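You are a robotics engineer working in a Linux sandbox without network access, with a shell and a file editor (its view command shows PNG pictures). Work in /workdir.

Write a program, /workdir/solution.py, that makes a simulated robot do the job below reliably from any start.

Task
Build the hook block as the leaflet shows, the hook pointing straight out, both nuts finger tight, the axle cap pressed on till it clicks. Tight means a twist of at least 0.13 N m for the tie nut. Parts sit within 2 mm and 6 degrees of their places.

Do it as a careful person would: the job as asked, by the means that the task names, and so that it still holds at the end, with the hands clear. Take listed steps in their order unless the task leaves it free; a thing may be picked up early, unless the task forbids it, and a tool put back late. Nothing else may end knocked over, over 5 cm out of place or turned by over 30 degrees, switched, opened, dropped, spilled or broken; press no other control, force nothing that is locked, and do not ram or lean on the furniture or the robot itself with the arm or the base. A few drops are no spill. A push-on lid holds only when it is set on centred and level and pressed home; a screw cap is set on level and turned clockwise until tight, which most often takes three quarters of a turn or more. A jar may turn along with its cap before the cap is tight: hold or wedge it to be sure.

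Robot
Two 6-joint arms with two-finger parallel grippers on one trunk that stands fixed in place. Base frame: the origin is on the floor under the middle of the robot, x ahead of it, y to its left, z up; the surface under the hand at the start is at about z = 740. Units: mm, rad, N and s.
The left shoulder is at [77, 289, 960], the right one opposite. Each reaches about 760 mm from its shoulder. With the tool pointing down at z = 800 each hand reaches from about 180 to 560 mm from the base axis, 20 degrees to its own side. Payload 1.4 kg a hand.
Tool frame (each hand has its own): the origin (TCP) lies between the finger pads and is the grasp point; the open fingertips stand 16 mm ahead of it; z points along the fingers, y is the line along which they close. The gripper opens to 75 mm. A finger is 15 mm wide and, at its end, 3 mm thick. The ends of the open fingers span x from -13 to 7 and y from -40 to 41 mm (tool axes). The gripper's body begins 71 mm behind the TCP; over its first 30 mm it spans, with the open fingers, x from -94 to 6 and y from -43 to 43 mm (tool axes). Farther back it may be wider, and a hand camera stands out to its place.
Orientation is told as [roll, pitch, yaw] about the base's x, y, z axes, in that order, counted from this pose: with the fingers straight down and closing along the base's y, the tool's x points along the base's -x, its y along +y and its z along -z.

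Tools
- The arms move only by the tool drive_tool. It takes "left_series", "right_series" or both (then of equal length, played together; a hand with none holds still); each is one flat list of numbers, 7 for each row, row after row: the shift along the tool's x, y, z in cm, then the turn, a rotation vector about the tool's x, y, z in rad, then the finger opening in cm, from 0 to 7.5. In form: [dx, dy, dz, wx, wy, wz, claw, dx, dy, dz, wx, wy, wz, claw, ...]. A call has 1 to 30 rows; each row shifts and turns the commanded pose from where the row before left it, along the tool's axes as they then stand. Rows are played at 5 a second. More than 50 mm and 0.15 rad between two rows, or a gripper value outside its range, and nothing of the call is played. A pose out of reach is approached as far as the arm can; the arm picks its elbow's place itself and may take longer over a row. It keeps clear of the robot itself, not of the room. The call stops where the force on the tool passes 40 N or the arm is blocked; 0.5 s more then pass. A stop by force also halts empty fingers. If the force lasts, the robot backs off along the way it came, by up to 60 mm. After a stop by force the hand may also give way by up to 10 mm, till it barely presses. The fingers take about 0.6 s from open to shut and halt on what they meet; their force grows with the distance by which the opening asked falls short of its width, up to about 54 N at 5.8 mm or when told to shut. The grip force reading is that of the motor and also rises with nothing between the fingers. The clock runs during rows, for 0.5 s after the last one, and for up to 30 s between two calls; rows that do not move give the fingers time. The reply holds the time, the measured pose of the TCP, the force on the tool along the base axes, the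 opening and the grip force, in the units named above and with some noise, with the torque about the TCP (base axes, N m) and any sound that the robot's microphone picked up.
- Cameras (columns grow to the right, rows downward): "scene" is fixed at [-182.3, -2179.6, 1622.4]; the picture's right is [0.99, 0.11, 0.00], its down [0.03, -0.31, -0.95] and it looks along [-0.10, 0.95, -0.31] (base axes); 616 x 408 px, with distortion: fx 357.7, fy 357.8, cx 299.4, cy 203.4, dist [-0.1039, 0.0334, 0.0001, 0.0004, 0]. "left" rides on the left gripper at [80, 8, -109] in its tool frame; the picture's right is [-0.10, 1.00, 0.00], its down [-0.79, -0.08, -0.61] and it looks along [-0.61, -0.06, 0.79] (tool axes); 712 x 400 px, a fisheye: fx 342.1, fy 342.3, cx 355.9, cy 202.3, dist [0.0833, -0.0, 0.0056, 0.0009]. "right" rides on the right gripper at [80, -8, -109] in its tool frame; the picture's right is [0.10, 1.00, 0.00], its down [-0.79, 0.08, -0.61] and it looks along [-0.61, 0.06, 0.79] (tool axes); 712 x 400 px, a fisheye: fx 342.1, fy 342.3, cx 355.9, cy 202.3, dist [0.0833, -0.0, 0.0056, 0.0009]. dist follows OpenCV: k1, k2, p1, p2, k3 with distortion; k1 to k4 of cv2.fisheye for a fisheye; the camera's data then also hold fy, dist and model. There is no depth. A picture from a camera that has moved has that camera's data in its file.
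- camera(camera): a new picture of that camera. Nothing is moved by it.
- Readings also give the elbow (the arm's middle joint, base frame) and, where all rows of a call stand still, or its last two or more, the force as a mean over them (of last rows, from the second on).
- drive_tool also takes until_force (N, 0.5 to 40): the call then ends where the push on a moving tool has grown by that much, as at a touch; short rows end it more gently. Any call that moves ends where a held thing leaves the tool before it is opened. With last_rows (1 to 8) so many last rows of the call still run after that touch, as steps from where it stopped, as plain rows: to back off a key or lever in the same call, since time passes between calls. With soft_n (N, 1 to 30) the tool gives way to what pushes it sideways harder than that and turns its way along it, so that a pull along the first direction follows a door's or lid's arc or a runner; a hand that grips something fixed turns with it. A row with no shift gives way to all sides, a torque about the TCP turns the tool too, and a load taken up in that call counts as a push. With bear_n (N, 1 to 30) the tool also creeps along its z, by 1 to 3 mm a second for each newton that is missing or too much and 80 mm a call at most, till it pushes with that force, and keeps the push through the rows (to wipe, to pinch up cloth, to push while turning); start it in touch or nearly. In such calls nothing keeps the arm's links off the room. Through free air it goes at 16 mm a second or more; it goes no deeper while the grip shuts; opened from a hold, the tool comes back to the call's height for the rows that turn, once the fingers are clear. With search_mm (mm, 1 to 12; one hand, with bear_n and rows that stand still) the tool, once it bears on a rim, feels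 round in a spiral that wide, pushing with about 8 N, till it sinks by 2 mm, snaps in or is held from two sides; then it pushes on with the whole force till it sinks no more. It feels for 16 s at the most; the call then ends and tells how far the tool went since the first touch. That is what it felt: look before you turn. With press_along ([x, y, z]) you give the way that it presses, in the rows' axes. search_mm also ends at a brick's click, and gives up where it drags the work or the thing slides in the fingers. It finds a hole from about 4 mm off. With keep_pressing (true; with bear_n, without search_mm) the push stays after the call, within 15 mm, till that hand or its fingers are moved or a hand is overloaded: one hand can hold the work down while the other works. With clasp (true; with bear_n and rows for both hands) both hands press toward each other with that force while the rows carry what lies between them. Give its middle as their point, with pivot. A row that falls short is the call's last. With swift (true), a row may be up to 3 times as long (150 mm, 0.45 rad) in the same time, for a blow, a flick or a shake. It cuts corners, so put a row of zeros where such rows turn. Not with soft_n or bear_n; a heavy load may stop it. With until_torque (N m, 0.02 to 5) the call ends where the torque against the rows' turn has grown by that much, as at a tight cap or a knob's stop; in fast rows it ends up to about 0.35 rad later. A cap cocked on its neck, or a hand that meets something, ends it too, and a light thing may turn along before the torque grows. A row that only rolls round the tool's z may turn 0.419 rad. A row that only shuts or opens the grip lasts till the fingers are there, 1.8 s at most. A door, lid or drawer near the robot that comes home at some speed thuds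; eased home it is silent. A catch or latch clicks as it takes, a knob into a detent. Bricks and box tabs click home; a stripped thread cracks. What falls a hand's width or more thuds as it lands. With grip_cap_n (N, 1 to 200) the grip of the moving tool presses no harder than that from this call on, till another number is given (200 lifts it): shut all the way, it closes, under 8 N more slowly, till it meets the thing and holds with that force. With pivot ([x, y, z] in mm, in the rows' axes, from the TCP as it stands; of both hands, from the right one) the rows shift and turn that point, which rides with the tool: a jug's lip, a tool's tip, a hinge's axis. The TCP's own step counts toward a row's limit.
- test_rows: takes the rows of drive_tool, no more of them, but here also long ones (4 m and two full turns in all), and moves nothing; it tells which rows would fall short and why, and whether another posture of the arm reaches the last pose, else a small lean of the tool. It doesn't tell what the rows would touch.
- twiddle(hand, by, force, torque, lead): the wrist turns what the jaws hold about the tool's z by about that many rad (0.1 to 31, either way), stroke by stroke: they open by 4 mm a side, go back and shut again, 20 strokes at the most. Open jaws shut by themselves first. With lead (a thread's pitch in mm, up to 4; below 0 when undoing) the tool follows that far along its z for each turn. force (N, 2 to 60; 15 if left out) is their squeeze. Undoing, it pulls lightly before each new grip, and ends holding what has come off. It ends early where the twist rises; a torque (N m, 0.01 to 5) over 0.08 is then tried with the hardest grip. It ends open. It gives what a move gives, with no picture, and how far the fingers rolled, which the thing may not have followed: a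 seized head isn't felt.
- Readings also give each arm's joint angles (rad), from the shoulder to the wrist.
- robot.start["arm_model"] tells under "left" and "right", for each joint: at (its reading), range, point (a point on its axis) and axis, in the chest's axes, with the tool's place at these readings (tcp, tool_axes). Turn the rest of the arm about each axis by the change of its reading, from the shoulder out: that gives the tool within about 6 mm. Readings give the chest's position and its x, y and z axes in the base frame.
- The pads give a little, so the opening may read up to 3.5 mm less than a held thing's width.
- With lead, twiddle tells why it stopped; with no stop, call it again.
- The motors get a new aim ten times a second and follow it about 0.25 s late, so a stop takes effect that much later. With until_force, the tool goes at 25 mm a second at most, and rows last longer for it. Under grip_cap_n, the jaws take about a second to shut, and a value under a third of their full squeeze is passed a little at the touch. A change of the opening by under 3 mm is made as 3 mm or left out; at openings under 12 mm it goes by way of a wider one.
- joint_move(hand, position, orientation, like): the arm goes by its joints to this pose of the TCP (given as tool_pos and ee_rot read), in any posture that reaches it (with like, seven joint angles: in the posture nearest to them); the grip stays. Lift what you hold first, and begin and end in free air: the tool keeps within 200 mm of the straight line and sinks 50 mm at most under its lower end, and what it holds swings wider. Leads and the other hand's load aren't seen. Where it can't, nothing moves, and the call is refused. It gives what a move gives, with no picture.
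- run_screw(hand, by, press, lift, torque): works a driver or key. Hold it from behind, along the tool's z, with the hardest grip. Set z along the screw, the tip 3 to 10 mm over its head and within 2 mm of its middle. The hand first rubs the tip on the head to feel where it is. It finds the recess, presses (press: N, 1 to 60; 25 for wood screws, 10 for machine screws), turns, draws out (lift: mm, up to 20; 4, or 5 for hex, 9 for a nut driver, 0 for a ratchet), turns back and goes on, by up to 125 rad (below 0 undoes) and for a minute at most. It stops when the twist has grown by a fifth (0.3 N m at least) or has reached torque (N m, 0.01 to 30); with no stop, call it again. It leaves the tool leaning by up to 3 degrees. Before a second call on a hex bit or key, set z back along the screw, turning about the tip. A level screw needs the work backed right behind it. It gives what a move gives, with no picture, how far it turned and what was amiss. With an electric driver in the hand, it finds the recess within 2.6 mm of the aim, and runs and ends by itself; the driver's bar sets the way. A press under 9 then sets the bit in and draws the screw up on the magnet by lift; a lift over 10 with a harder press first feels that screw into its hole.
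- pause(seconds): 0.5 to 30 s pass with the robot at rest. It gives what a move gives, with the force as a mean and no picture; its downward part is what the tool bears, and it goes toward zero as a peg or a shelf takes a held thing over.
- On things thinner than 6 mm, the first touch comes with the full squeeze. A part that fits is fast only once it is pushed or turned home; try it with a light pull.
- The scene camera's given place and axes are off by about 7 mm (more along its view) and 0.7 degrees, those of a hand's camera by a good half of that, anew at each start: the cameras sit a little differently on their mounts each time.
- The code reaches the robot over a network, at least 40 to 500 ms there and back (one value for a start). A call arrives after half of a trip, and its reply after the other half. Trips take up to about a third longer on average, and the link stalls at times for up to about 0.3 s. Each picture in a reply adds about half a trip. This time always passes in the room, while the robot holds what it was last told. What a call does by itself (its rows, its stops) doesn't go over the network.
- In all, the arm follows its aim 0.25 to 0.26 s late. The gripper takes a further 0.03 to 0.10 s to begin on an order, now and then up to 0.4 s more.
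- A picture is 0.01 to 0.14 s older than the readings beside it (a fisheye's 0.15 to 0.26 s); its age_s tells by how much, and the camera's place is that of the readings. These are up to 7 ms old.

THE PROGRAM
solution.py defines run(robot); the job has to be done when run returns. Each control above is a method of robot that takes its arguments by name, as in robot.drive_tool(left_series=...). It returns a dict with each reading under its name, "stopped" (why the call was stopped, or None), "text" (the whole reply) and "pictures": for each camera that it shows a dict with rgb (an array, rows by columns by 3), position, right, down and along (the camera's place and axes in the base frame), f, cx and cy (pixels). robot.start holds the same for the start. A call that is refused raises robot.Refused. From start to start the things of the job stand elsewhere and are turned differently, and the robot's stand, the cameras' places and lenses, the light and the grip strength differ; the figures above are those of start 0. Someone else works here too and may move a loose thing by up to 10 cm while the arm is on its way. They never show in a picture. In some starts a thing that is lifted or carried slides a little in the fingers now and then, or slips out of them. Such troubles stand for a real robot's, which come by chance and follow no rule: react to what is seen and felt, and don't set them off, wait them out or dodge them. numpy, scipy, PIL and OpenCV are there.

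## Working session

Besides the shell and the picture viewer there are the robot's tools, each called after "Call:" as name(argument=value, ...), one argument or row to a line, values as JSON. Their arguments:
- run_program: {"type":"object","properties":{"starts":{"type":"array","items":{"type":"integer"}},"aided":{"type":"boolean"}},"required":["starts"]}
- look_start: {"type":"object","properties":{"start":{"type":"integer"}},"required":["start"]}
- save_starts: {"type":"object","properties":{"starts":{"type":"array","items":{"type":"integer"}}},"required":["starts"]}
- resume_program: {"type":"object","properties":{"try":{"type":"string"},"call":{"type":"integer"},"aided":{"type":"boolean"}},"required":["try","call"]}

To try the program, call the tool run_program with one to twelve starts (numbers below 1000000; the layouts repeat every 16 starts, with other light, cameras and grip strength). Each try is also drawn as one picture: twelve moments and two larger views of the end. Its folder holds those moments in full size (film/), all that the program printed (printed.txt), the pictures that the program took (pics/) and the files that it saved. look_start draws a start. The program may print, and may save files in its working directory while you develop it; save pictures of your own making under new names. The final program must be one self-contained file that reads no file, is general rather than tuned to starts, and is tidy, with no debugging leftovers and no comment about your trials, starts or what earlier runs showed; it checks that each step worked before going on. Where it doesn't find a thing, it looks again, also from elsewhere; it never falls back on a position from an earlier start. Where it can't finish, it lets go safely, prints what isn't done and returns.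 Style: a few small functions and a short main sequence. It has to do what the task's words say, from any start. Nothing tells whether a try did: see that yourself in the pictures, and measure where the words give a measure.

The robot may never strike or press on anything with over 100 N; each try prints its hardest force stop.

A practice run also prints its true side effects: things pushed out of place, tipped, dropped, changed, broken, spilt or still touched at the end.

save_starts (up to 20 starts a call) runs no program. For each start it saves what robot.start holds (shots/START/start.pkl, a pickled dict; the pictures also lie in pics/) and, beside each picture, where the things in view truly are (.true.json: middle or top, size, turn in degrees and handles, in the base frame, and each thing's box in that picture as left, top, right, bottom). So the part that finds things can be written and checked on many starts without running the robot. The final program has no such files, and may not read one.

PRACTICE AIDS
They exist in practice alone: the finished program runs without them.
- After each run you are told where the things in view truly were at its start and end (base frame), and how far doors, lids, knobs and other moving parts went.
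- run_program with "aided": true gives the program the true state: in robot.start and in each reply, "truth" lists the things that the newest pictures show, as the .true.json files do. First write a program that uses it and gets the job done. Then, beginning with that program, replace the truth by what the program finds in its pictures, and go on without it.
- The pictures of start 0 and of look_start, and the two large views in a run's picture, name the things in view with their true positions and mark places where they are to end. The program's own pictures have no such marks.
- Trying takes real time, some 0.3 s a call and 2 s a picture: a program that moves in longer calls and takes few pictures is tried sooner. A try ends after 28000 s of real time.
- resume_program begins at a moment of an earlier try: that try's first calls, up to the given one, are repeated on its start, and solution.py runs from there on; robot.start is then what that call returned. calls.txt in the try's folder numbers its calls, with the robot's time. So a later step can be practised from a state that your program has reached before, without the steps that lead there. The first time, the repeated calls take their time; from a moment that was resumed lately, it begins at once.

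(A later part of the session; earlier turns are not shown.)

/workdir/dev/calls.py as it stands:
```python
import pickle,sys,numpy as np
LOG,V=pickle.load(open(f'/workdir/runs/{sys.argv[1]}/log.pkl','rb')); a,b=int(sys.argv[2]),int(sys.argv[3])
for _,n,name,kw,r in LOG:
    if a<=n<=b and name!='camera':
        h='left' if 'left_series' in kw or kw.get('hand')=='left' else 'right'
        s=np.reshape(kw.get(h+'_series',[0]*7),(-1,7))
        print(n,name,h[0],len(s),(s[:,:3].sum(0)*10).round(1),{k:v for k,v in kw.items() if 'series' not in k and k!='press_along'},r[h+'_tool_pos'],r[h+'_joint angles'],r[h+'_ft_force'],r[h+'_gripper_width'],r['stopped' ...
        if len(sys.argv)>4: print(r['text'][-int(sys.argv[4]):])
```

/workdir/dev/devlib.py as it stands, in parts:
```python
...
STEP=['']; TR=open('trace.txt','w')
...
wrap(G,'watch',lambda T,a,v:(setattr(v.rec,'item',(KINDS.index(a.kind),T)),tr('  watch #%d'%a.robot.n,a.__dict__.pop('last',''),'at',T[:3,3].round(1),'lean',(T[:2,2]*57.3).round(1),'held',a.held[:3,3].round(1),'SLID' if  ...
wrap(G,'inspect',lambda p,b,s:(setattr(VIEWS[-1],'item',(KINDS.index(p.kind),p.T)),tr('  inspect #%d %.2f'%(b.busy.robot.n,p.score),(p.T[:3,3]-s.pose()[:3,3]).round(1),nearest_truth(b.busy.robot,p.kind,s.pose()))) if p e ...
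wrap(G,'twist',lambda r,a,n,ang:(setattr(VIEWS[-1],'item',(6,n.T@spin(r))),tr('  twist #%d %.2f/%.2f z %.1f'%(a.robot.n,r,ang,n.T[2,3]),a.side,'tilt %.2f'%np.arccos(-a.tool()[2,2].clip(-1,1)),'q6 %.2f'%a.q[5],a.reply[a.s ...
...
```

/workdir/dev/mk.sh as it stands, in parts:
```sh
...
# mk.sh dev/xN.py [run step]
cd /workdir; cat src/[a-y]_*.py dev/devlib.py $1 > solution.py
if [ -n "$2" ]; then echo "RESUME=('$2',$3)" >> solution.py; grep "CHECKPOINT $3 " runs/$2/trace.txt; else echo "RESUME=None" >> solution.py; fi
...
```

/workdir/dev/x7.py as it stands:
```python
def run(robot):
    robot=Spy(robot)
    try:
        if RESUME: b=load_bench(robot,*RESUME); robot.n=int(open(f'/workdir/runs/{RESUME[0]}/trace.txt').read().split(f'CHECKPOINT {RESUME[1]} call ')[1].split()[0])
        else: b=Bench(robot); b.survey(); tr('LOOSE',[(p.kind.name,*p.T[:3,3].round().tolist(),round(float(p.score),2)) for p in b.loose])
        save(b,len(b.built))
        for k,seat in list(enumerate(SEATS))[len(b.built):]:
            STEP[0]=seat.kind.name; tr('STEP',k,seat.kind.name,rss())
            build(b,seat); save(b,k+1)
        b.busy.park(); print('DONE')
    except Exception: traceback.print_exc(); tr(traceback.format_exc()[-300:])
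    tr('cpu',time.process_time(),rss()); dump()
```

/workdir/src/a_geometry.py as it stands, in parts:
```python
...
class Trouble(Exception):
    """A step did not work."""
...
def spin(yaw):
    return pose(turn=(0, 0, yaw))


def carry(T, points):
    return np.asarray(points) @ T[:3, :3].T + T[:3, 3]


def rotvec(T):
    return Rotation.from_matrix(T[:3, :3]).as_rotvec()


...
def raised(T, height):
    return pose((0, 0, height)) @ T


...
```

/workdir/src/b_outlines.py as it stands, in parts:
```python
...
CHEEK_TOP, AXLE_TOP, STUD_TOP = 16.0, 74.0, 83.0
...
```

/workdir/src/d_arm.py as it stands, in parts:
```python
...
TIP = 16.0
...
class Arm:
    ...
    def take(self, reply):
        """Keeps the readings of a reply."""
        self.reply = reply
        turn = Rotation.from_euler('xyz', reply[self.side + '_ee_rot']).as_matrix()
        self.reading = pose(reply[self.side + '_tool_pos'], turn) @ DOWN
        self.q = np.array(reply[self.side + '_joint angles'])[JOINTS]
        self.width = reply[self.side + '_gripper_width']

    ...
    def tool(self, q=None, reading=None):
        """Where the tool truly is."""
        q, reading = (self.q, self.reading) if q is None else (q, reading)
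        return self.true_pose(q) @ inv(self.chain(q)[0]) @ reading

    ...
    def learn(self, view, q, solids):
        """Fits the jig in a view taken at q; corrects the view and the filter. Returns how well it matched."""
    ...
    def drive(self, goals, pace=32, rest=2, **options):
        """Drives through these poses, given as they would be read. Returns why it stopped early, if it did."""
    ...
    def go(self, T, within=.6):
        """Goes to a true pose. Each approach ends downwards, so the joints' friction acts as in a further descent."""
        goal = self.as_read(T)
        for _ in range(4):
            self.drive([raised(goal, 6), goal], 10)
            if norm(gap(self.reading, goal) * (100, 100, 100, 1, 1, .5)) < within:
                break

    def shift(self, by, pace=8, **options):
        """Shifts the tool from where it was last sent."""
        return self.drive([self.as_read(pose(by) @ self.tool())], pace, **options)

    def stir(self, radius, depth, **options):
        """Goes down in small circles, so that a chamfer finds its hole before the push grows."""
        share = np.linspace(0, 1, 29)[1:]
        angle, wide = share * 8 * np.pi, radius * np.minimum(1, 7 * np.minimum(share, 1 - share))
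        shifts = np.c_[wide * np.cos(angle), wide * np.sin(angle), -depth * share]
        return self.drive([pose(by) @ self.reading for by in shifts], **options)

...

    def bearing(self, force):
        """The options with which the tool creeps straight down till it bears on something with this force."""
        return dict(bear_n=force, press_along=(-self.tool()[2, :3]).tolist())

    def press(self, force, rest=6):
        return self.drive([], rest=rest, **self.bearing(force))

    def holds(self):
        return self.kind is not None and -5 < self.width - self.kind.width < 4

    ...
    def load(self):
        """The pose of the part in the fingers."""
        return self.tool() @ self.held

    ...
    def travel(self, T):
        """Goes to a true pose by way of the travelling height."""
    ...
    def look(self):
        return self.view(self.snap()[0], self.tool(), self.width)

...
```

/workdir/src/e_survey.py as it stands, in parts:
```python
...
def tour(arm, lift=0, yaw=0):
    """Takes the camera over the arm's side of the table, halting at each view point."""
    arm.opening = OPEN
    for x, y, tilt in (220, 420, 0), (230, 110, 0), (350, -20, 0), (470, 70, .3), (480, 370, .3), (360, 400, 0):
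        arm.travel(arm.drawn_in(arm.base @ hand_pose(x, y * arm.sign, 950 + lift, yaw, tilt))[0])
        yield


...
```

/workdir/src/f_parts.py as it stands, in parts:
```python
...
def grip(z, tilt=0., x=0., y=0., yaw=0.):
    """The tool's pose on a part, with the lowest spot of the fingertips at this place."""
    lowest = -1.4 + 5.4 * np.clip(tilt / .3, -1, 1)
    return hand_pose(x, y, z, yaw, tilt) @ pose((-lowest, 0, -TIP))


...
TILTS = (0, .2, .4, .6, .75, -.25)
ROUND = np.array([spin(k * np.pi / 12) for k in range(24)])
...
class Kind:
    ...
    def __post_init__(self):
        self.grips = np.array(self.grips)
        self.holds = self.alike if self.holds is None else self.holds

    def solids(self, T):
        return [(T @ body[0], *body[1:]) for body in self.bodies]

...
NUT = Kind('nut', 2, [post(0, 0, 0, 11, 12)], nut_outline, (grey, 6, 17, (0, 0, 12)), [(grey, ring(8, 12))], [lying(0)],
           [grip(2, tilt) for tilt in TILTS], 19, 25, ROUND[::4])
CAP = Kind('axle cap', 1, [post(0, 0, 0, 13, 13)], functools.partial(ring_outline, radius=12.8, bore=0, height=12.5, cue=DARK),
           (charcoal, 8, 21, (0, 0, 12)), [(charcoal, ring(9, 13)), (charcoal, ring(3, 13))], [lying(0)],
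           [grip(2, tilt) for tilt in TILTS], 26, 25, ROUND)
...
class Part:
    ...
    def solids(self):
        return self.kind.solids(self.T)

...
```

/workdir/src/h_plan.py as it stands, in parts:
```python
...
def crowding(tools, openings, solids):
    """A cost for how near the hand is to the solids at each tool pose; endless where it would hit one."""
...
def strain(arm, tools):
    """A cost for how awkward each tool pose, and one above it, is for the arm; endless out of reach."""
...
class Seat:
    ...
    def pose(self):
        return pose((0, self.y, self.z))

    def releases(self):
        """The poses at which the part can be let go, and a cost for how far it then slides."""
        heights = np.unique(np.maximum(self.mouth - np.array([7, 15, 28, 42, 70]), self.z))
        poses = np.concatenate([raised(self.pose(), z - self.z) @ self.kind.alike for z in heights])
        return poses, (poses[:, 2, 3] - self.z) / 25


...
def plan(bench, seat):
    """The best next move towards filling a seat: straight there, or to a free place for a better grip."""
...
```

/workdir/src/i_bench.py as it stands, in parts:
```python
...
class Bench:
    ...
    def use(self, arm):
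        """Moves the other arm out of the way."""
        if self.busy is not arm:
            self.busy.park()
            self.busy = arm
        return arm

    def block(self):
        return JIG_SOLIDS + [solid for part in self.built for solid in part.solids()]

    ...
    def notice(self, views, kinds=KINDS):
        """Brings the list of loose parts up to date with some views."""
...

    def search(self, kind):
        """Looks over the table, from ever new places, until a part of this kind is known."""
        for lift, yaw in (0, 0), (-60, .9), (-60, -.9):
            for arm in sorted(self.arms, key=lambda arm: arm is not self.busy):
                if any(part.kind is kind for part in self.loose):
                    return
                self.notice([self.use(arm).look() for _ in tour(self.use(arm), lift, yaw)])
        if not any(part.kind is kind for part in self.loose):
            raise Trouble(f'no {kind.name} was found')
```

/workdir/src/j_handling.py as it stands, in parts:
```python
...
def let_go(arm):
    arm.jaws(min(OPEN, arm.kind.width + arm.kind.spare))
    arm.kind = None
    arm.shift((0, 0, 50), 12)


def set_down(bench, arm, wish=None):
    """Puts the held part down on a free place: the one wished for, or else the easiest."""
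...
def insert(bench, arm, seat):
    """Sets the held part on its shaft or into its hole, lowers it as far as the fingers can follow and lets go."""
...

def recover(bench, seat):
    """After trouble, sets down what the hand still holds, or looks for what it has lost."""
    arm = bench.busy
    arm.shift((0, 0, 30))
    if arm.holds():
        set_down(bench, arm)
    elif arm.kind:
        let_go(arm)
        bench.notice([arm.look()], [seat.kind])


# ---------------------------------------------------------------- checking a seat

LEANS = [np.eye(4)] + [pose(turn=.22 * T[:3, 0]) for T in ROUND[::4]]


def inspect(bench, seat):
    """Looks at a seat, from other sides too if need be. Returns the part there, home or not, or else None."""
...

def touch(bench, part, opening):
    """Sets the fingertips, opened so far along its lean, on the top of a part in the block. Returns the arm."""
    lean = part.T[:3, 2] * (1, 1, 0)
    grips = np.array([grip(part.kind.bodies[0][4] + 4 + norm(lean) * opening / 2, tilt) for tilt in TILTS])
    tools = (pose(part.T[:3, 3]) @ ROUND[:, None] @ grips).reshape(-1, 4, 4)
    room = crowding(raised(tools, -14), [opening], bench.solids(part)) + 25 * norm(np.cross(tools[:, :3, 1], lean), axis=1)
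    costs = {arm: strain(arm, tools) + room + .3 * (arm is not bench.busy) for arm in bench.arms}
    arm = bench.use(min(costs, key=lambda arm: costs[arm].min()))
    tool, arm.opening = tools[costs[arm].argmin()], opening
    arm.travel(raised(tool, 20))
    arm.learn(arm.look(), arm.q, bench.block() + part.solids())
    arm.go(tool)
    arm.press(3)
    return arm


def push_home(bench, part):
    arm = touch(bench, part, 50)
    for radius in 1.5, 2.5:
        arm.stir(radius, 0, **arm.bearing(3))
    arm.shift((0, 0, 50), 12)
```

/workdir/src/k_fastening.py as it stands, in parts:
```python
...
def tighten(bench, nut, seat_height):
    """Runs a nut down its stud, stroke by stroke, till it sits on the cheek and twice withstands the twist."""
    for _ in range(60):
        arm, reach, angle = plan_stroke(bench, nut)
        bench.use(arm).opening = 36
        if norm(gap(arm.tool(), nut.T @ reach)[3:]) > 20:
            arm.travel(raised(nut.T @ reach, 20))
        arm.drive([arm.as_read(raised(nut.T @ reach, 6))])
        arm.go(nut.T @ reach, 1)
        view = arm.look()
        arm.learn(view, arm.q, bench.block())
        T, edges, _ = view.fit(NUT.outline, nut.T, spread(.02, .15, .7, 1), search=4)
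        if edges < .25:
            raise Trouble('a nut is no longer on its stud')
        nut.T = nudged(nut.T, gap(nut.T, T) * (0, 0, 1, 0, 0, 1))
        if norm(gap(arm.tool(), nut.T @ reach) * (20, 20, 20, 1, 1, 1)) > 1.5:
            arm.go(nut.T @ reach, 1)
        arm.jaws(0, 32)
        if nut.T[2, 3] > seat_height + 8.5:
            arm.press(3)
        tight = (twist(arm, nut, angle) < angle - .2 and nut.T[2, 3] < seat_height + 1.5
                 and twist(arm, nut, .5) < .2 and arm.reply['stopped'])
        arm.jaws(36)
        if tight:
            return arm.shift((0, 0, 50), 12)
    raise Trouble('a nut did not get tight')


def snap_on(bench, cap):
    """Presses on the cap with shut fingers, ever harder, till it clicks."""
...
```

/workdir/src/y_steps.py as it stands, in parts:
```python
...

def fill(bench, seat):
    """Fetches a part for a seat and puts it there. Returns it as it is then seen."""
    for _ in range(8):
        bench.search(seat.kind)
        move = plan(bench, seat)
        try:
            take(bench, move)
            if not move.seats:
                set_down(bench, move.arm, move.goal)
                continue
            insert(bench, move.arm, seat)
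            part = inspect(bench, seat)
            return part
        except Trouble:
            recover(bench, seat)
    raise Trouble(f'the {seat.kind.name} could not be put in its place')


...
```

```bash
cd /workdir
python3 - <<'E'
s=open('src/j_handling.py').read()
a=s.index('def touch(')
s=s[:a]+'''def touch(bench, part, opening):
    """Sets the fingertips, opened so far along its lean, on the top of a part in the block. Returns the arm."""
    lean = part.T[:3, 2] * (1, 1, 0)
    grips = np.array([grip(part.kind.top + 4 + norm(lean) * opening / 2, tilt) for tilt in TILTS])
    tools = (pose(part.T[:3, 3]) @ ROUND[:, None] @ grips).reshape(-1, 4, 4)
    others = [solid for solid in bench.solids(part) if solid[0][2, 3] + solid[4] > part.T[2, 3] + part.kind.top + 4]
    room = crowding(raised(tools, -12), [opening], others) + 25 * norm(np.cross(tools[:, :3, 1], lean), axis=1)
    costs = {arm: strain(arm, tools) + room + .3 * (arm is not bench.busy) for arm in bench.arms}
    arm = bench.use(min(costs, key=lambda arm: costs[arm].min()))
    if not np.isfinite(costs[arm].min()):
        raise Trouble(f'there is no room to press on the {part.kind.name}')
    tool, arm.opening = tools[costs[arm].argmin()], opening
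    arm.travel(raised(tool, max(20, STUD_TOP + TIP + 8 - tool[2, 3])))
    arm.learn(arm.look(), arm.q, bench.block() + part.solids())
    arm.go(raised(tool, 8))
    arm.go(tool)
    arm.press(4, 12)
    return arm


def settle(bench, seat):
    """Checks that a part is on its seat, and pushes it home if it sticks. Returns it, or None if it is not there."""
    for forces in (10,), (10, 18), (10, 18, 26), (10, 18, 26, 32), ():
        part = inspect(bench, seat)
        if part is None or seat.holds(part):
            return part
        if forces:
            arm = touch(bench, part, min(44, 1.6 * part.kind.bodies[0][1]))
            for force in forces:
                if carry(arm.tool(), (0, 0, TIP))[2] > seat.z + part.kind.top + 1.5:
                    arm.press(force, 10)
            arm.rise()
    raise Trouble(f'the {seat.kind.name} sticks above its seat')
'''
s=s.replace('''    arm.kind = None
    arm.shift((0, 0, 50), 12)
''','''    arm.kind = None
    arm.rise()
''')
open('src/j_handling.py','w').write(s)
s=open('src/d_arm.py').read()
s=s.replace('''    def stir(self, radius, depth, **options):''','''    def rise(self):
        """Lifts the hand straight up, clear of the studs."""
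        self.shift((0, 0, max(30, STUD_TOP + TIP + 20 - self.tool()[2, 3])), 12)

    def stir(self, radius, depth):''')
s=s.replace("for by in shifts], **options)","for by in shifts])")
s=s.replace('''    def bearing(self, force):
        """The options with which the tool creeps straight down till it bears on something with this force."""
        return dict(bear_n=force, press_along=(-self.tool()[2, :3]).tolist())

    def press(self, force, rest=6):
        return self.drive([], rest=rest, **self.bearing(force))''','''    def press(self, force, rest=6):
        """Creeps straight down till it bears on something with this force."""
        return self.drive([], rest=rest, bear_n=force, press_along=(-self.tool()[2, :3]).tolist())''')
open('src/d_arm.py','w').write(s)
s=open('src/f_parts.py').read()
s=s.replace('''        self.holds = self.alike if self.holds is None else self.holds
''','''        self.holds = self.alike if self.holds is None else self.holds
        self.top = self.bodies[0][0][2, 3] + self.bodies[0][4]
''')
open('src/f_parts.py','w').write(s)
s=open('src/h_plan.py').read()
s=s.replace('''    def releases(self):''','''    def holds(self, part):
        """Whether a part sits as deep and as level as it should; nuts and the cap are only set on."""
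        slack = 2 if self.kind in (NUT, CAP) else 1
        return part.T[2, 3] < self.z + 2.5 * slack and norm(part.T[:2, 2]) < .08 * slack

    def releases(self):''')
open('src/h_plan.py','w').write(s)
s=open('src/k_fastening.py').read()
s=s.replace("return arm.shift((0, 0, 50), 12)","return arm.rise()")
open('src/k_fastening.py','w').write(s)
s=open('src/i_bench.py').read()
a=s.index('    def search(')
s=s[:a]+'''    def missing(self, kind):
        return kind.count - sum(part.kind is kind for part in self.built + self.loose)

    def search(self, kind):
        """Looks over the table, from ever new places, until all parts of this kind are known, or at least one."""
        for lift, yaw in (0, 0), (-60, .9), (-60, -.9):
            for arm in sorted(self.arms, key=lambda arm: arm is not self.busy):
                if not self.missing(kind):
                    return
                self.notice([self.use(arm).look() for _ in tour(self.use(arm), lift, yaw)])
            if any(part.kind is kind for part in self.loose):
                return
        raise Trouble(f'no {kind.name} was found')
'''
open('src/i_bench.py','w').write(s)
s=open('src/y_steps.py').read()
a=s.index('def fill(')
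s=s[:a]+'''def fetch(bench, seat):
    """Takes a part to its seat, or a step nearer. Returns whether it may now be there."""
    move = plan(bench, seat)
    try:
        take(bench, move)
        if move.seats:
            insert(bench, move.arm, seat)
        else:
            set_down(bench, move.arm, move.goal)
        return move.seats
    except Trouble:
        return recover(bench, seat)


def fill(bench, seat):
    """Fetches parts for a seat till one is seen to sit there. Returns it."""
    for _ in range(8):
        bench.search(seat.kind)
        part = fetch(bench, seat) and settle(bench, seat)
        if part:
            return part
    raise Trouble(f'the {seat.kind.name} could not be put in its place')


def build(bench, seat):
    part = fill(bench, seat)
    part.T = seat.pose() @ spin(rotvec(part.T)[2])
    bench.built.append(part)
    if seat.kind is NUT:
        tighten(bench, part, 66)
    if seat.kind is CAP:
        snap_on(bench, part)
'''
open('src/y_steps.py','w').write(s)
s=open('src/j_handling.py').read()
a=s.index('def recover('); b=s.index('# ---------------------------------------------------------------- checking')
s=s[:a]+'''def recover(bench, seat):
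    """After trouble, sets down what the hand still holds. Returns whether the hand has lost a part."""
    arm = bench.busy
    arm.rise()
    if arm.holds():
        try:
            set_down(bench, arm)
        except Trouble:
            if arm.holds():
                raise
    lost, arm.kind = arm.kind is not None, None
    return lost


'''+s[b:]
open('src/j_handling.py','w').write(s)
s=open('dev/devlib.py').read()
s=s.replace("(p.T[:3,3]-s.pose()[:3,3]).round(1),nearest","(p.T[:3,3]-s.pose()[:3,3]).round(1),'lean',(p.T[:2,2]*57.3).round(1),'yaw %.1f'%(rotvec(p.T)[2]*57.3),nearest")
open('dev/devlib.py','w').write(s)
E
cat > dev/summ.sh <<'E'
#!/bin/sh
# summ.sh NNN : one compact line per step
cd /workdir; for r in runs/$1_start*; do echo "== $r"; python3 - $r <<'P'
import sys,re
out=''
for l in open(sys.argv[1]+'/trace.txt'):
    w=l.split()
    if not w: continue
    if w[0]=='STEP': out+=' | %s%s:'%(w[1],(w[2] if w[2]not in('drilled','axle') else w[3])[:3])
    elif w[0]=='plan': out+=' '+w[1][0].upper()+str(round(float(w[2])))+('' if w[-1]=='seats' else '-relay')
    elif w[0]=='inspect': out+=' i'+('NONE' if w[1]=='NONE' else w[2][1:]+'(%.0f)'%float(re.search(r'\[(.*?)\]',l)[1].split()[2]))
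    elif w[0]=='TROUBLE': out+=' !!'+' '.join(w[1:])+'!!'
    elif w[0]=='EVENT': out+=' <'+' '.join(w[1:])[:60]+'>'
    elif w[0]=='twist': out+='*' if 'STOP' in l else '.'
    elif w[0]=='notice': out+=' n'+w[1]
    elif w[0]=='cpu': out+=' '+l.strip()
    elif 'Error' in l: out+=' '+l.strip()
    elif w[0]=='watch' and 'SLID' in l: out+='s'
print(out)
P
done
E
sh dev/mk.sh dev/x7.py
```

```text
(no output)
```

Call:
run_program(
  starts=[1,5,7,10,11,13],
  aided=true,
)

```text
start 1: the program ran to its end; ended at 785 s after 315 calls; force stops 0; side effects: none; picture: runs/030_start1/film.png
truly, at the start (base frame, mm): sheave washer middle [255.0, 136.0, 741.0], turned -10.0 degrees; sheave bush middle [194.0, 50.0, 748.0], turned -8.0 degrees; rope sheave middle [553.0, 241.0, 748.0], turned 135.0 degrees; sheave washer middle [518.0, 375.0, 741.0], turned 115.0 degrees; sheave bush middle [499.0, 91.0, 748.0], turned -110.0 degrees; rope sheave middle [318.0, 276.0, 748.0], turned -62.0 degrees; sheave washer middle [420.0, 139.0, 753.0], turned 96.0 degrees; spacer tube middle [363.0, -197.0, 761.0], turned -89.0 degrees; spacer tube middle [471.0, 13.0, 761.0], turned 60.0 degrees; crosshead with hook middle [273.0, -302.0, 777.0], turned -66.0 degrees; drilled cheek middle [459.0, -293.0, 760.0], turned -109.0 degrees; tie nut middle [190.0, -401.0, 746.0], turned 155.0 degrees; tie nut middle [254.0, 82.0, 746.0], turned 3.0 degrees; axle cap middle [445.0, -129.0, 746.0], turned -114.0 degrees; studded cheek middle [365.0, -29.0, 786.0], turned -90.0 degrees; long washer rest middle [428.0, 239.0, 748.0], turned -84.0 degrees
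truly, at the end (base frame, mm): sheave washer middle [365.0, -5.0, 777.0], turned -114.0 degrees; sheave bush middle [194.0, 50.0, 748.0], turned -8.0 degrees; rope sheave middle [553.0, 241.0, 748.0], turned 135.0 degrees; rope sheave middle [365.0, -5.0, 767.0], turned 12.0 degrees; sheave washer middle [420.0, 139.0, 753.0], turned 96.0 degrees; spacer tube middle [363.0, -197.0, 761.0], turned -89.0 degrees; spacer tube middle [471.0, 13.0, 761.0], turned 60.0 degrees; crosshead with hook middle [273.0, -302.0, 777.0], turned -66.0 degrees; drilled cheek middle [459.0, -293.0, 760.0], turned -109.0 degrees; tie nut middle [190.0, -401.0, 746.0], turned 155.0 degrees; tie nut middle [254.0, 82.0, 746.0], turned 3.0 degrees; axle cap middle [445.0, -129.0, 746.0], turned -114.0 degrees; studded cheek middle [365.0, -29.0, 786.0], turned -90.0 degrees; long washer rest middle [428.0, 239.0, 748.0], turned -84.0 degrees; hook rest middle [261.0, -273.0, 748.0], turned -66.0 degrees; cheek rest middle [459.0, -293.0, 748.0], turned -109.0 degrees
Traceback (most recent call last):
  File "solution.py", line 1476, in run
    build(b,seat); save(b,k+1)
    ~~~~~^^^^^^^^
  File "solution.py", line 1379, in build
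    part = fill(bench, seat)
  File "solution.py", line 1375, in fill
    raise Trouble(f'the {seat.kind.name} could not be put in its place')
<run_path>.Trouble: the bush could not be put in its place

start 5: the program ran to its end; ended at 632 s after 272 calls; force stops 0; side effects: none; picture: runs/030_start5/film.png
truly, at the start (base frame, mm): sheave washer middle [502.0, -5.0, 741.0], turned -93.0 degrees; sheave bush middle [261.0, 136.0, 748.0], turned -123.0 degrees; rope sheave middle [391.0, 163.0, 748.0], turned 165.0 degrees; sheave washer middle [259.0, 138.0, 757.0], turned 98.0 degrees; sheave bush middle [295.0, 17.0, 748.0], turned 39.0 degrees; rope sheave middle [337.0, 365.0, 748.0], turned -4.0 degrees; sheave washer middle [566.0, 407.0, 741.0], turned 142.0 degrees; spacer tube middle [340.0, 79.0, 761.0], turned -168.0 degrees; spacer tube middle [284.0, -85.0, 761.0], turned 56.0 degrees; crosshead with hook middle [547.0, -137.0, 760.0], turned 12.0 degrees; drilled cheek middle [519.0, -336.0, 760.0], turned -105.0 degrees; tie nut middle [585.0, -38.0, 746.0], turned -99.0 degrees; tie nut middle [463.0, -210.0, 746.0], turned -15.0 degrees; axle cap middle [239.0, -140.0, 746.0], turned 82.0 degrees; studded cheek middle [415.0, -29.0, 786.0], turned -90.0 degrees; hook rest middle [400.0, -290.0, 748.0], turned -90.0 degrees
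truly, at the end (base frame, mm): sheave washer middle [502.0, -5.0, 741.0], turned -93.0 degrees; rope sheave middle [415.0, -5.0, 786.0], turned 139.0 degrees; sheave bush middle [415.0, -5.0, 786.0], turned 150.0 degrees; rope sheave middle [415.0, -5.0, 767.0], turned -135.0 degrees; spacer tube middle [340.0, 79.0, 761.0], turned -168.0 degrees; spacer tube middle [284.0, -85.0, 761.0], turned 56.0 degrees; crosshead with hook middle [547.0, -137.0, 760.0], turned 12.0 degrees; drilled cheek middle [519.0, -336.0, 760.0], turned -105.0 degrees; tie nut middle [585.0, -38.0, 746.0], turned -99.0 degrees; tie nut middle [463.0, -210.0, 746.0], turned -15.0 degrees; axle cap middle [239.0, -140.0, 746.0], turned 82.0 degrees; studded cheek middle [415.0, -29.0, 786.0], turned -90.0 degrees; hook rest middle [400.0, -290.0, 748.0], turned -90.0 degrees; long washer rest middle [499.0, 294.0, 748.0], turned -97.0 degrees; leaflet middle [754.0, -116.0, 873.0], turned -83.0 degrees; cheek rest middle [519.0, -336.0, 748.0], turned -105.0 degrees
Traceback (most recent call last):
  File "solution.py", line 1476, in run
    build(b,seat); save(b,k+1)
    ~~~~~^^^^^^^^
  File "solution.py", line 1379, in build
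    part = fill(bench, seat)
  File "solution.py", line 1372, in fill
    part = fetch(bench, seat) and settle(bench, seat)
           ~~~~~^^^^^^^^^^^^^
  File "solution.py", line 1356, in fetch
    move = plan(bench, seat)
  File "solution.py", line 1444, in g
    r=f(*a,**k); after(r,*a,**k); return r
  File "solution.py", line 1016, in plan
    raise Trouble(f'the {kind.name} is out of reach')
<run_path>.Trouble: the washer is out of reach

start 7: the program ran to its end; ended at 1276 s after 699 calls; force stops 0; side effects: none; picture: runs/030_start7/film.png
truly, at the start (base frame, mm): sheave washer middle [610.0, 240.0, 741.0], turned 12.0 degrees; sheave bush middle [574.0, 162.0, 748.0], turned -151.0 degrees; rope sheave middle [384.0, 186.0, 748.0], turned 56.0 degrees; sheave washer middle [326.0, 56.0, 741.0], turned 15.0 degrees; sheave bush middle [294.0, -84.0, 748.0], turned 121.0 degrees; rope sheave middle [468.0, 416.0, 748.0], turned -97.0 degrees; sheave washer middle [547.0, 310.0, 745.0], turned 35.0 degrees; spacer tube middle [273.0, 48.0, 761.0], turned -95.0 degrees; spacer tube middle [252.0, -319.0, 761.0], turned -81.0 degrees; crosshead with hook middle [332.0, -301.0, 759.0], turned 101.0 degrees; drilled cheek middle [527.0, -358.0, 760.0], turned -103.0 degrees; tie nut middle [483.0, -78.0, 746.0], turned -19.0 degrees; tie nut middle [540.0, -76.0, 746.0], turned 73.0 degrees; axle cap middle [245.0, -167.0, 746.0], turned 74.0 degrees; studded cheek middle [415.0, -29.0, 786.0], turned -90.0 degrees; hook rest middle [400.0, -290.0, 748.0], turned -90.0 degrees
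truly, at the end (base frame, mm): sheave washer middle [415.0, -5.0, 795.0], turned -47.0 degrees; rope sheave middle [414.0, -5.0, 767.0], turned 16.0 degrees; rope sheave middle [414.0, -5.0, 786.0], turned -158.0 degrees; spacer tube middle [415.0, -59.0, 777.0], turned 48.0 degrees; spacer tube middle [414.0, 49.0, 777.0], turned 24.0 degrees; crosshead with hook middle [414.0, -137.0, 777.0], turned -90.0 degrees; drilled cheek middle [414.0, -29.0, 802.0], turned -90.0 degrees; tie nut middle [483.0, -78.0, 746.0], turned -19.0 degrees; tie nut middle [415.0, -59.0, 822.0], turned 90.0 degrees; axle cap middle [245.0, -167.0, 746.0], turned 74.0 degrees; studded cheek middle [415.0, -29.0, 786.0], turned -90.0 degrees; hook rest middle [400.0, -290.0, 748.0], turned -90.0 degrees; leaflet middle [706.0, -170.0, 873.0], turned -90.0 degrees; long washer rest middle [498.0, 244.0, 748.0], turned -97.0 degrees; cheek rest middle [527.0, -358.0, 748.0], turned -103.0 degrees
Traceback (most recent call last):
  File "solution.py", line 1476, in run
    build(b,seat); save(b,k+1)
    ~~~~~^^^^^^^^
  File "solution.py", line 1383, in build
    tighten(bench, part, 66)
    ~~~~~~~^^^^^^^^^^^^^^^^^
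  File "solution.py", line 1310, in tighten
    arm, reach, angle = plan_stroke(bench, nut)
                        ~~~~~~~~~~~^^^^^^^^^^^^
  File "solution.py", line 1292, in plan_stroke
    raise Trouble('a nut is out of reach')
<run_path>.Trouble: a nut is out of reach

start 10: the program ran to its end; ended at 275 s after 122 calls; force stops 0; side effects: none; picture: runs/030_start10/film.png
truly, at the start (base frame, mm): sheave washer middle [279.0, 228.0, 741.0], turned 1.0 degrees; sheave bush middle [497.0, -32.0, 748.0], turned 50.0 degrees; rope sheave middle [325.0, 189.0, 748.0], turned -102.0 degrees; sheave washer middle [289.0, -66.0, 741.0], turned -151.0 degrees; sheave bush middle [267.0, 281.0, 748.0], turned 117.0 degrees; rope sheave middle [567.0, 207.0, 748.0], turned 46.0 degrees; sheave washer middle [532.0, 207.0, 757.0], turned -47.0 degrees; spacer tube middle [231.0, -127.0, 761.0], turned 173.0 degrees; spacer tube middle [480.0, 35.0, 761.0], turned -86.0 degrees; crosshead with hook middle [307.0, -362.0, 777.0], turned 103.0 degrees; drilled cheek middle [444.0, -374.0, 760.0], turned -81.0 degrees; tie nut middle [460.0, -205.0, 746.0], turned -150.0 degrees; tie nut middle [224.0, -201.0, 746.0], turned 154.0 degrees; axle cap middle [277.0, -141.0, 746.0], turned 7.0 degrees; studded cheek middle [365.0, -79.0, 786.0], turned -90.0 degrees; hook rest middle [326.0, -352.0, 748.0], turned -100.0 degrees
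truly, at the end (base frame, mm): sheave washer middle [279.0, 228.0, 741.0], turned 1.0 degrees; sheave bush middle [497.0, -32.0, 748.0], turned 50.0 degrees; rope sheave middle [325.0, 189.0, 748.0], turned -102.0 degrees; sheave washer middle [289.0, -66.0, 741.0], turned -151.0 degrees; sheave bush middle [365.0, -55.0, 767.0], turned 147.0 degrees; rope sheave middle [566.0, 207.0, 748.0], turned 46.0 degrees; sheave washer middle [365.0, -55.0, 757.0], turned -47.0 degrees; spacer tube middle [231.0, -127.0, 761.0], turned 173.0 degrees; spacer tube middle [480.0, 35.0, 761.0], turned -86.0 degrees; crosshead with hook middle [307.0, -362.0, 777.0], turned 103.0 degrees; drilled cheek middle [444.0, -374.0, 760.0], turned -81.0 degrees; tie nut middle [460.0, -205.0, 746.0], turned -150.0 degrees; tie nut middle [224.0, -201.0, 746.0], turned 154.0 degrees; axle cap middle [277.0, -141.0, 746.0], turned 7.0 degrees; hook rest middle [326.0, -352.0, 748.0], turned -100.0 degrees; cheek rest middle [444.0, -374.0, 748.0], turned -81.0 degrees
Traceback (most recent call last):
  File "solution.py", line 1476, in run
    build(b,seat); save(b,k+1)
    ~~~~~^^^^^^^^
  File "solution.py", line 1379, in build
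    part = fill(bench, seat)
  File "solution.py", line 1372, in fill
    part = fetch(bench, seat) and settle(bench, seat)
                                  ~~~~~~^^^^^^^^^^^^^
  File "solution.py", line 1269, in settle
    arm = touch(bench, part, min(44, 1.6 * part.kind.bodies[0][1]))
  File "solution.py", line 1252, in touch
    raise Trouble(f'there is no room to press on the {part.kind.name}')
<run_path>.Trouble: there is no room to press on the bush

start 11: the program ran to its end; ended at 906 s after 495 calls; force stops 15, the hardest at 53 N; side effects: none; picture: runs/030_start11/film.png
truly, at the start (base frame, mm): sheave washer middle [273.0, 17.0, 741.0], turned -90.0 degrees; sheave bush middle [271.0, -37.0, 748.0], turned 175.0 degrees; rope sheave middle [329.0, 57.0, 748.0], turned -69.0 degrees; sheave washer middle [374.0, 24.0, 750.0], turned -68.0 degrees; sheave bush middle [444.0, 262.0, 748.0], turned 116.0 degrees; rope sheave middle [280.0, 190.0, 748.0], turned -160.0 degrees; sheave washer middle [554.0, -73.0, 741.0], turned -57.0 degrees; spacer tube middle [647.0, 55.0, 761.0], turned -26.0 degrees; spacer tube middle [516.0, -252.0, 761.0], turned -65.0 degrees; crosshead with hook middle [275.0, -137.0, 759.0], turned 105.0 degrees; drilled cheek middle [535.0, -404.0, 760.0], turned -73.0 degrees; tie nut middle [325.0, -415.0, 746.0], turned 135.0 degrees; tie nut middle [243.0, -429.0, 746.0], turned 151.0 degrees; axle cap middle [298.0, -309.0, 746.0], turned 161.0 degrees; hook rest middle [400.0, -390.0, 748.0], turned -90.0 degrees; studded cheek middle [415.0, -129.0, 786.0], turned -90.0 degrees
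truly, at the end (base frame, mm): rope sheave middle [415.0, -106.0, 767.0], turned -118.0 degrees; rope sheave middle [415.0, -106.0, 786.0], turned -78.0 degrees; sheave washer middle [415.0, -105.0, 795.0], turned -11.0 degrees; spacer tube middle [415.0, -52.0, 777.0], turned -86.0 degrees; spacer tube middle [415.0, -159.0, 777.0], turned 116.0 degrees; crosshead with hook middle [414.0, -238.0, 777.0], turned -90.0 degrees; drilled cheek middle [415.0, -130.0, 802.0], turned -90.0 degrees; tie nut middle [415.0, -159.0, 822.0], turned 90.0 degrees; axle cap middle [298.0, -309.0, 746.0], turned 161.0 degrees; studded cheek middle [415.0, -130.0, 786.0], turned -90.0 degrees; hook rest middle [400.0, -390.0, 748.0], turned -90.0 degrees; cheek rest middle [535.0, -404.0, 748.0], turned -73.0 degrees; long washer rest middle [500.0, 140.0, 748.0], turned -90.0 degrees; leaflet middle [746.0, -197.0, 873.0], turned -98.0 degrees
Traceback (most recent call last):
  File "solution.py", line 1476, in run
    build(b,seat); save(b,k+1)
    ~~~~~^^^^^^^^
  File "solution.py", line 1383, in build
    tighten(bench, part, 66)
    ~~~~~~~^^^^^^^^^^^^^^^^^
  File "solution.py", line 1310, in tighten
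    arm, reach, angle = plan_stroke(bench, nut)
                        ~~~~~~~~~~~^^^^^^^^^^^^
  File "solution.py", line 1292, in plan_stroke
    raise Trouble('a nut is out of reach')
<run_path>.Trouble: a nut is out of reach

start 13: the program ran to its end; ended at 1549 s after 718 calls; force stops 0; side effects: none; picture: runs/030_start13/film.png
truly, at the start (base frame, mm): sheave washer middle [553.0, 406.0, 741.0], turned 179.0 degrees; sheave bush middle [498.0, 373.0, 748.0], turned -154.0 degrees; rope sheave middle [393.0, 155.0, 748.0], turned -91.0 degrees; sheave washer middle [368.0, 158.0, 757.0], turned -130.0 degrees; sheave bush middle [419.0, 390.0, 748.0], turned 128.0 degrees; rope sheave middle [322.0, 333.0, 748.0], turned 57.0 degrees; sheave washer middle [584.0, -154.0, 741.0], turned 121.0 degrees; spacer tube middle [565.0, 53.0, 761.0], turned 105.0 degrees; spacer tube middle [358.0, 14.0, 761.0], turned 157.0 degrees; crosshead with hook middle [412.0, -426.0, 759.0], turned 98.0 degrees; drilled cheek middle [590.0, -336.0, 760.0], turned -74.0 degrees; tie nut middle [335.0, -465.0, 746.0], turned -70.0 degrees; tie nut middle [294.0, -47.0, 746.0], turned -77.0 degrees; axle cap middle [310.0, -152.0, 746.0], turned 104.0 degrees; hook rest middle [450.0, -290.0, 748.0], turned -90.0 degrees; studded cheek middle [465.0, -29.0, 786.0], turned -90.0 degrees
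truly, at the end (base frame, mm): rope sheave middle [465.0, -5.0, 767.0], turned -117.0 degrees; rope sheave middle [465.0, -5.0, 786.0], turned -123.0 degrees; sheave washer middle [465.0, -5.0, 795.0], turned 135.0 degrees; spacer tube middle [465.0, 49.0, 777.0], turned 60.0 degrees; spacer tube middle [465.0, -59.0, 777.0], turned 141.0 degrees; crosshead with hook middle [464.0, -138.0, 777.0], turned -90.0 degrees; drilled cheek middle [465.0, -29.0, 802.0], turned -90.0 degrees; tie nut middle [465.0, -59.0, 822.0], turned 30.0 degrees; tie nut middle [294.0, -47.0, 746.0], turned -77.0 degrees; axle cap middle [310.0, -152.0, 746.0], turned 104.0 degrees; studded cheek middle [465.0, -29.0, 786.0], turned -90.0 degrees; hook rest middle [450.0, -290.0, 748.0], turned -90.0 degrees; cheek rest middle [590.0, -336.0, 748.0], turned -74.0 degrees; long washer rest middle [550.0, 240.0, 748.0], turned -90.0 degrees; leaflet middle [796.0, -126.0, 873.0], turned -89.0 degrees
Traceback (most recent call last):
  File "solution.py", line 1476, in run
    build(b,seat); save(b,k+1)
    ~~~~~^^^^^^^^
  File "solution.py", line 1383, in build
    tighten(bench, part, 66)
    ~~~~~~~^^^^^^^^^^^^^^^^^
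  File "solution.py", line 1310, in tighten
    arm, reach, angle = plan_stroke(bench, nut)
                        ~~~~~~~~~~~^^^^^^^^^^^^
  File "solution.py", line 1292, in plan_stroke
    raise Trouble('a nut is out of reach')
<run_path>.Trouble: a nut is out of reach
```

```bash
cd /workdir; sh dev/summ.sh 030
```

```text
== runs/030_start1
 | 0was: L6 i.77(-0) | 1bus: L3s i.45(-0) | 2she: L3 i.60(11) i.61(8) i.53(0) | 3was: L5 i.79(-0) | 4bus: R3 n1 !!the bush is no longer in its place!! n6 R3 n1 !!the bush is no longer in its place!! n6 R3 n1 !!the bush is no longer in its place!! n6 R3 n1 !!the bush is no longer in its place!! n6 R3 n1 !!the bush is no longer in its place!! n6 R3 n1 !!the bush is no longer in its place!! n6 R3 n1 !!the bush is no longer in its place!! n6 R3 n1 !!the bush is no longer in its place!! !!the bush could not be put in its place!! cpu 113.200252047 ['388340', '350460']
== runs/030_start10
 | 0was: L3s i.73(-0) | 1bus: L3 i.55(3) i.52(6) !!there is no room to press on the bush!! cpu 45.821253527 ['380688', '306024']
== runs/030_start11
 | 0was: R3 i.70(-0) | 1bus: R2 i.60(-0) | 2she: R3 i.55(0) | 3was: R2 i.78(-0) | 4bus: L4 i.42(-0) | 5she: L3s i.46(-0) | 6was: R4 i.79(-0) | 7spa: R2 i.47(0) | 8spa: L5s i.51(-0) | 9cro: R2ss !!the crosshead lies badly in the fingers!!s R0s i.71(0) | 10che: R2 i.43(-0) | 11nut: R2 i.59(-0) !!a nut is out of reach!! cpu 89.008496607 ['445792', '372936']
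== runs/030_start13
 | 0was: L3s i.77(-0) | 1bus: L3s i.42(4) i.41(0) | 2she: L3 <#154 None stopped in row 6 (left hand): the held thing left > !!the sheave left the fingers!! iNONE n6 L3s i.57(10) i.55(8) i.49(0) | 3was: L3 i.77(0) | 4bus: L3ss i.43(-0) | 5she: L2s i.54(-0) | 6was: R4 i.73(1) | 7spa: R3 i.51(-0) | 8spa: L4 i.46(-0) | 9cro: R2s !!the crosshead did not go on!! R2 i.67(1) | 10che: R13s i.42(-0) | 11nut: R3s i.52(-0) !!a nut is out of reach!! cpu 107.466106621 ['410692', '354652']
== runs/030_start5
 | 0was: R2 i.77(-0) | 1bus: n6 R3 n1 !!the bush is no longer in its place!! n6 R3 i.57(-0) | 2she: L3s i.50(-0) | 3was: L3 i.78(-0) | 4bus: R3s i.48(-0) | 5she: L2s i.52(0) | 6was: !!the washer is out of reach!! cpu 96.74007078 ['589956', '378424']
== runs/030_start7
 | 0was: L3s i.76(-0) | 1bus: L3s i.52(3) i.47(3) i.45(3) i.46(3) i.41(-0) | 2she: L3 i.54(7) i.55(5) i.52(2) | 3was: L3 i.77(4) i.75(4) i.73(0) | 4bus: L3s i.50(4) i.44(0) | 5she: L2 i.52(-0) | 6was: L4 i.80(-0) | 7spa: R3 !!the spacer did not go on!! R2 i.46(-0) | 8spa: R4 i.50(-0) | 9cro: R1 i.70(0) | 10che: R2 i.44(-0) | 11nut: R3 i.58(-0) !!a nut is out of reach!! cpu 102.172811611 ['375464', '348584']
```

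```bash
cd /workdir; cat > dev/step.sh <<'E'
#!/bin/sh
# step.sh RUN STEP [pattern]
awk -v k=$2 '/^STEP/{on=($2==k)} on' /workdir/runs/$1/trace.txt | grep -E "${3:-.}" | sed -E 's/ +/ /g; s/\[ /[/g; s/ \]/]/g' | cut -c1-${4:-170}
E
sh dev/step.sh 030_start1 4 | head -5; python3 dev/calls.py 030_start1 196 204 | cut -c1-260 | head -5; echo; sh dev/step.sh 030_start10 1 "inspect|press"; for k in 1 2 3 4; do sh dev/step.sh 030_start7 $k "inspect|press"; done; grep -n "force" runs/030_start11/calls.txt | head -3
```

```text
STEP 4 bush ['388340', '344208']
 plan right 2.9 at [-171. 79. -0.] tilts 0.25 0.25 goal [0. 24. 46.] seats
 locate #193 [-170.4 78.6 -0.6] true-est [-0.6 0.4 0.6] tilt 0/0
 notice 1 []
TROUBLE the bush is no longer in its place
196 drive_tool r 9 [ 15.    7.3 -73.5] {} [179.2, 74.2, 864.3] [1.068, 0.607, 0.0, 1.55, 0.984, 1.333, 1.03] [0.1, 0.3, -1.0] 75.0  
197 drive_tool r 26 [  -0.7 -471.9 -167.7] {} [200.8, -405.4, 957.5] [-0.518, -0.332, 0.0, 2.178, 1.183, 1.571, -0.513] [2.0, -1.3, 0.6] 75.0  
199 drive_tool r 19 [ -9.3 344.3  11.2] {} [211.7, -63.1, 956.9] [0.869, 0.026, 0.0, 1.888, 1.107, 1.55, 0.874] [-0.3, -1.5, -0.2] 75.0  
201 drive_tool r 12 [-115.6  119.9   16.8] {} [328.5, 57.6, 962.4] [0.845, 0.724, 0.0, 0.902, 1.381, 1.546, 0.848] [-3.3, -4.1, -2.0] 75.0  
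203 drive_tool r 9 [-128.9  -90.6   13.5] {} [457.1, -34.4, 965.0] [0.593, 0.635, 0.0, 1.049, 1.096, 1.728, 0.579] [4.1, 3.0, 0.6] 75.0  

 inspect #107 0.55 [-1.1 -0.2 2.8] lean [-3.9 0.7] yaw -0.0 true-est [0. 0. 0.] tilt 0/0
 press4 #117 tip [3.3 25.6 36.9] load [7.5 26.7 36.5] F [-1.6, -1.5, 7.0] w 19.1 
 press10 #118 tip [3.1 25.6 35.8] load [7.3 26.6 35.5] F [-5.2, 4.0, 14.5] w 19.1 
 inspect #121 0.52 [-1.8 -0.2 5.6] lean [-4.8 0.6] yaw 0.0 true-est [0. 0. 0.] tilt 0/0
TROUBLE there is no room to press on the bush
 raise Trouble(f'there is no room to press on the {part.kind.name}')
<run_path>.Trouble: there is no room to press on the bush
 inspect #139 0.52 [-0.6 -0.2 2.8] lean [-3.9 1.2] yaw -0.2 true-est [0. 0. 0.] tilt 0/0
 press4 #150 tip [1.7 23.8 34.2] load [-1.4 23. 34.1] F [0.4, -0.7, 8.4] w 18.9 
 inspect #153 0.47 [-0.7 -0.1 3.1] lean [-4. 1.3] yaw -0.2 true-est [0. 0. 0.] tilt 0/0
 press4 #161 tip [1.5 25.6 34.2] load [-1.6 24.8 34.1] F [0.8, -1.9, 6.8] w 19.1 
 inspect #164 0.45 [-0.6 -0.1 2.9] lean [-4.3 1.2] yaw -0.3 true-est [0. 0. 0.] tilt 0/0
 press4 #172 tip [1.7 24.4 34.6] load [-1.4 23.6 34.5] F [2.5, -2.5, 6.0] w 18.9 
 inspect #175 0.46 [-0.7 -0.1 3.1] lean [-4.2 1.4] yaw -0.3 true-est [0. 0. 0.] tilt 0/0
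 press4 #185 tip [1.5 24.8 34.2] load [-1.6 24. 34.1] F [-0.3, 0.9, 5.8] w 19.1 
 inspect #188 0.41 [-0.1 -0. -0.2] lean [-0.6 0.2] yaw -0.0 true-est [0. 0. 0.] tilt 0/0
 inspect #212 0.54 [-0.9 0. 6.8] lean [4.9 -0.2] yaw 0.0 true-est [0. 0. 7.] tilt 5/0
 press4 #223 tip [-1.3 22.4 40.6] load [24.2 19.6 32.] F [2.1, -1.3, 6.2] w 44.2 
 press10 #224 tip [-1.2 23.1 38.1] load [24.3 20.4 29.5] F [-2.1, 1.5, 12.6] w 44.2 
 inspect #227 0.55 [-0.7 -0.1 5.2] lean [0.1 4.1] yaw 0.0 true-est [0. 0. 5.] tilt 4/0
 press4 #237 tip [1.6 23.8 38.7] load [4.4 49.4 30.4] F [2.1, -1.6, 6.6] w 43.9 
 press10 #238 tip [0.9 23.9 35.8] load [3.7 49.5 27.4] F [-2.5, 2.2, 10.8] w 43.9 
 inspect #241 0.52 [0.1 0.1 1.9] lean [-3.8 -0.3] yaw -0.6 true-est [-1. 0. 2.] tilt 3/0
 press4 #251 tip [-89.2 85.8 -1.] load [-106.7 104.5 -9.7] F [-3.9, 2.8, 6.4] w 52.0 
 inspect #306 0.77 [-1.8 -0.2 4.5] lean [-1.6 -0.8] yaw 0.0 true-est [-1. 0. 2.5] tilt 3/0
 press4 #317 tip [-0.1 22. 38.3] load [-0.2 22.3 38.3] F [-5.3, 3.1, 6.8] w 30.8 
 inspect #320 0.75 [-1.6 0.2 4.3] lean [-2. 1.3] yaw -0.0 true-est [0. 0. 1.5] tilt 3/0
 press4 #331 tip [-2.4 22.4 39.] load [-2.2 22.7 39.] F [-0.1, -1.0, 5.8] w 30.4 
 inspect #334 0.73 [0.1 0. 0.5] lean [-0.2 0.] yaw 0.0 true-est [0. 0. 1.5] tilt 2/0
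 inspect #361 0.50 [-0.8 -0.2 3.5] lean [-4.2 1.7] yaw 0.1 true-est [0. 0. 1.] tilt 2/0
 press4 #369 tip [1.7 24.4 54.4] load [-2.7 23.2 50.6] F [0.9, -1.0, 7.1] w 19.1 
 inspect #372 0.44 [-0. -0.1 0.1] lean [-0.5 0.] yaw -0.0 true-est [0. 0. 1.] tilt 1/0
```

```bash
cd /workdir && python3 - <<'E'
import pickle
for s in (1,5,7,10,11,13):
    LOG,V=pickle.load(open(f'runs/030_start{s}/log.pkl','rb'))
    print(s,[(n,r['stopped'][20:75]) for _,n,name,kw,r in LOG if r.get('stopped')][:18])
E
```

```text
1 []
5 []
7 []
10 []
11 [(349, 'ght hand): the force on the tool passed its limit at 46'), (350, 'ght hand): the force on the tool passed its limit at 44'), (351, 'ght hand): the force on the tool passed its limit at 45'), (354, 'ght hand): the force on the tool passed its limit at 52'), (356, 'ght hand): the force on the tool passed its limit at 52'), (359, 'ght hand): the force on the tool passed its limit at 50'), (361, 'ght hand): the force on the tool passed its limit at 46'), (364, 'ght hand): the force on the tool passed its limit at 47'), (366, 'ght hand): the force on the tool passed its limit at 48'), (369, 'ght hand): the force on the tool passed its limit at 42'), (370, 'ght hand): the force on the tool passed its limit at 41'), (373, 'ght hand): the force on the tool passed its limit at 46'), (375, 'ght hand): the force on the tool passed its limit at 53'), (378, 'ght hand): the force on the tool passed its limit at 50'), (380, 'ght hand): the force on the tool passed its limit at 52')]
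13 [(154, 'ft hand): the held thing left the tool; the commanded p')]
```

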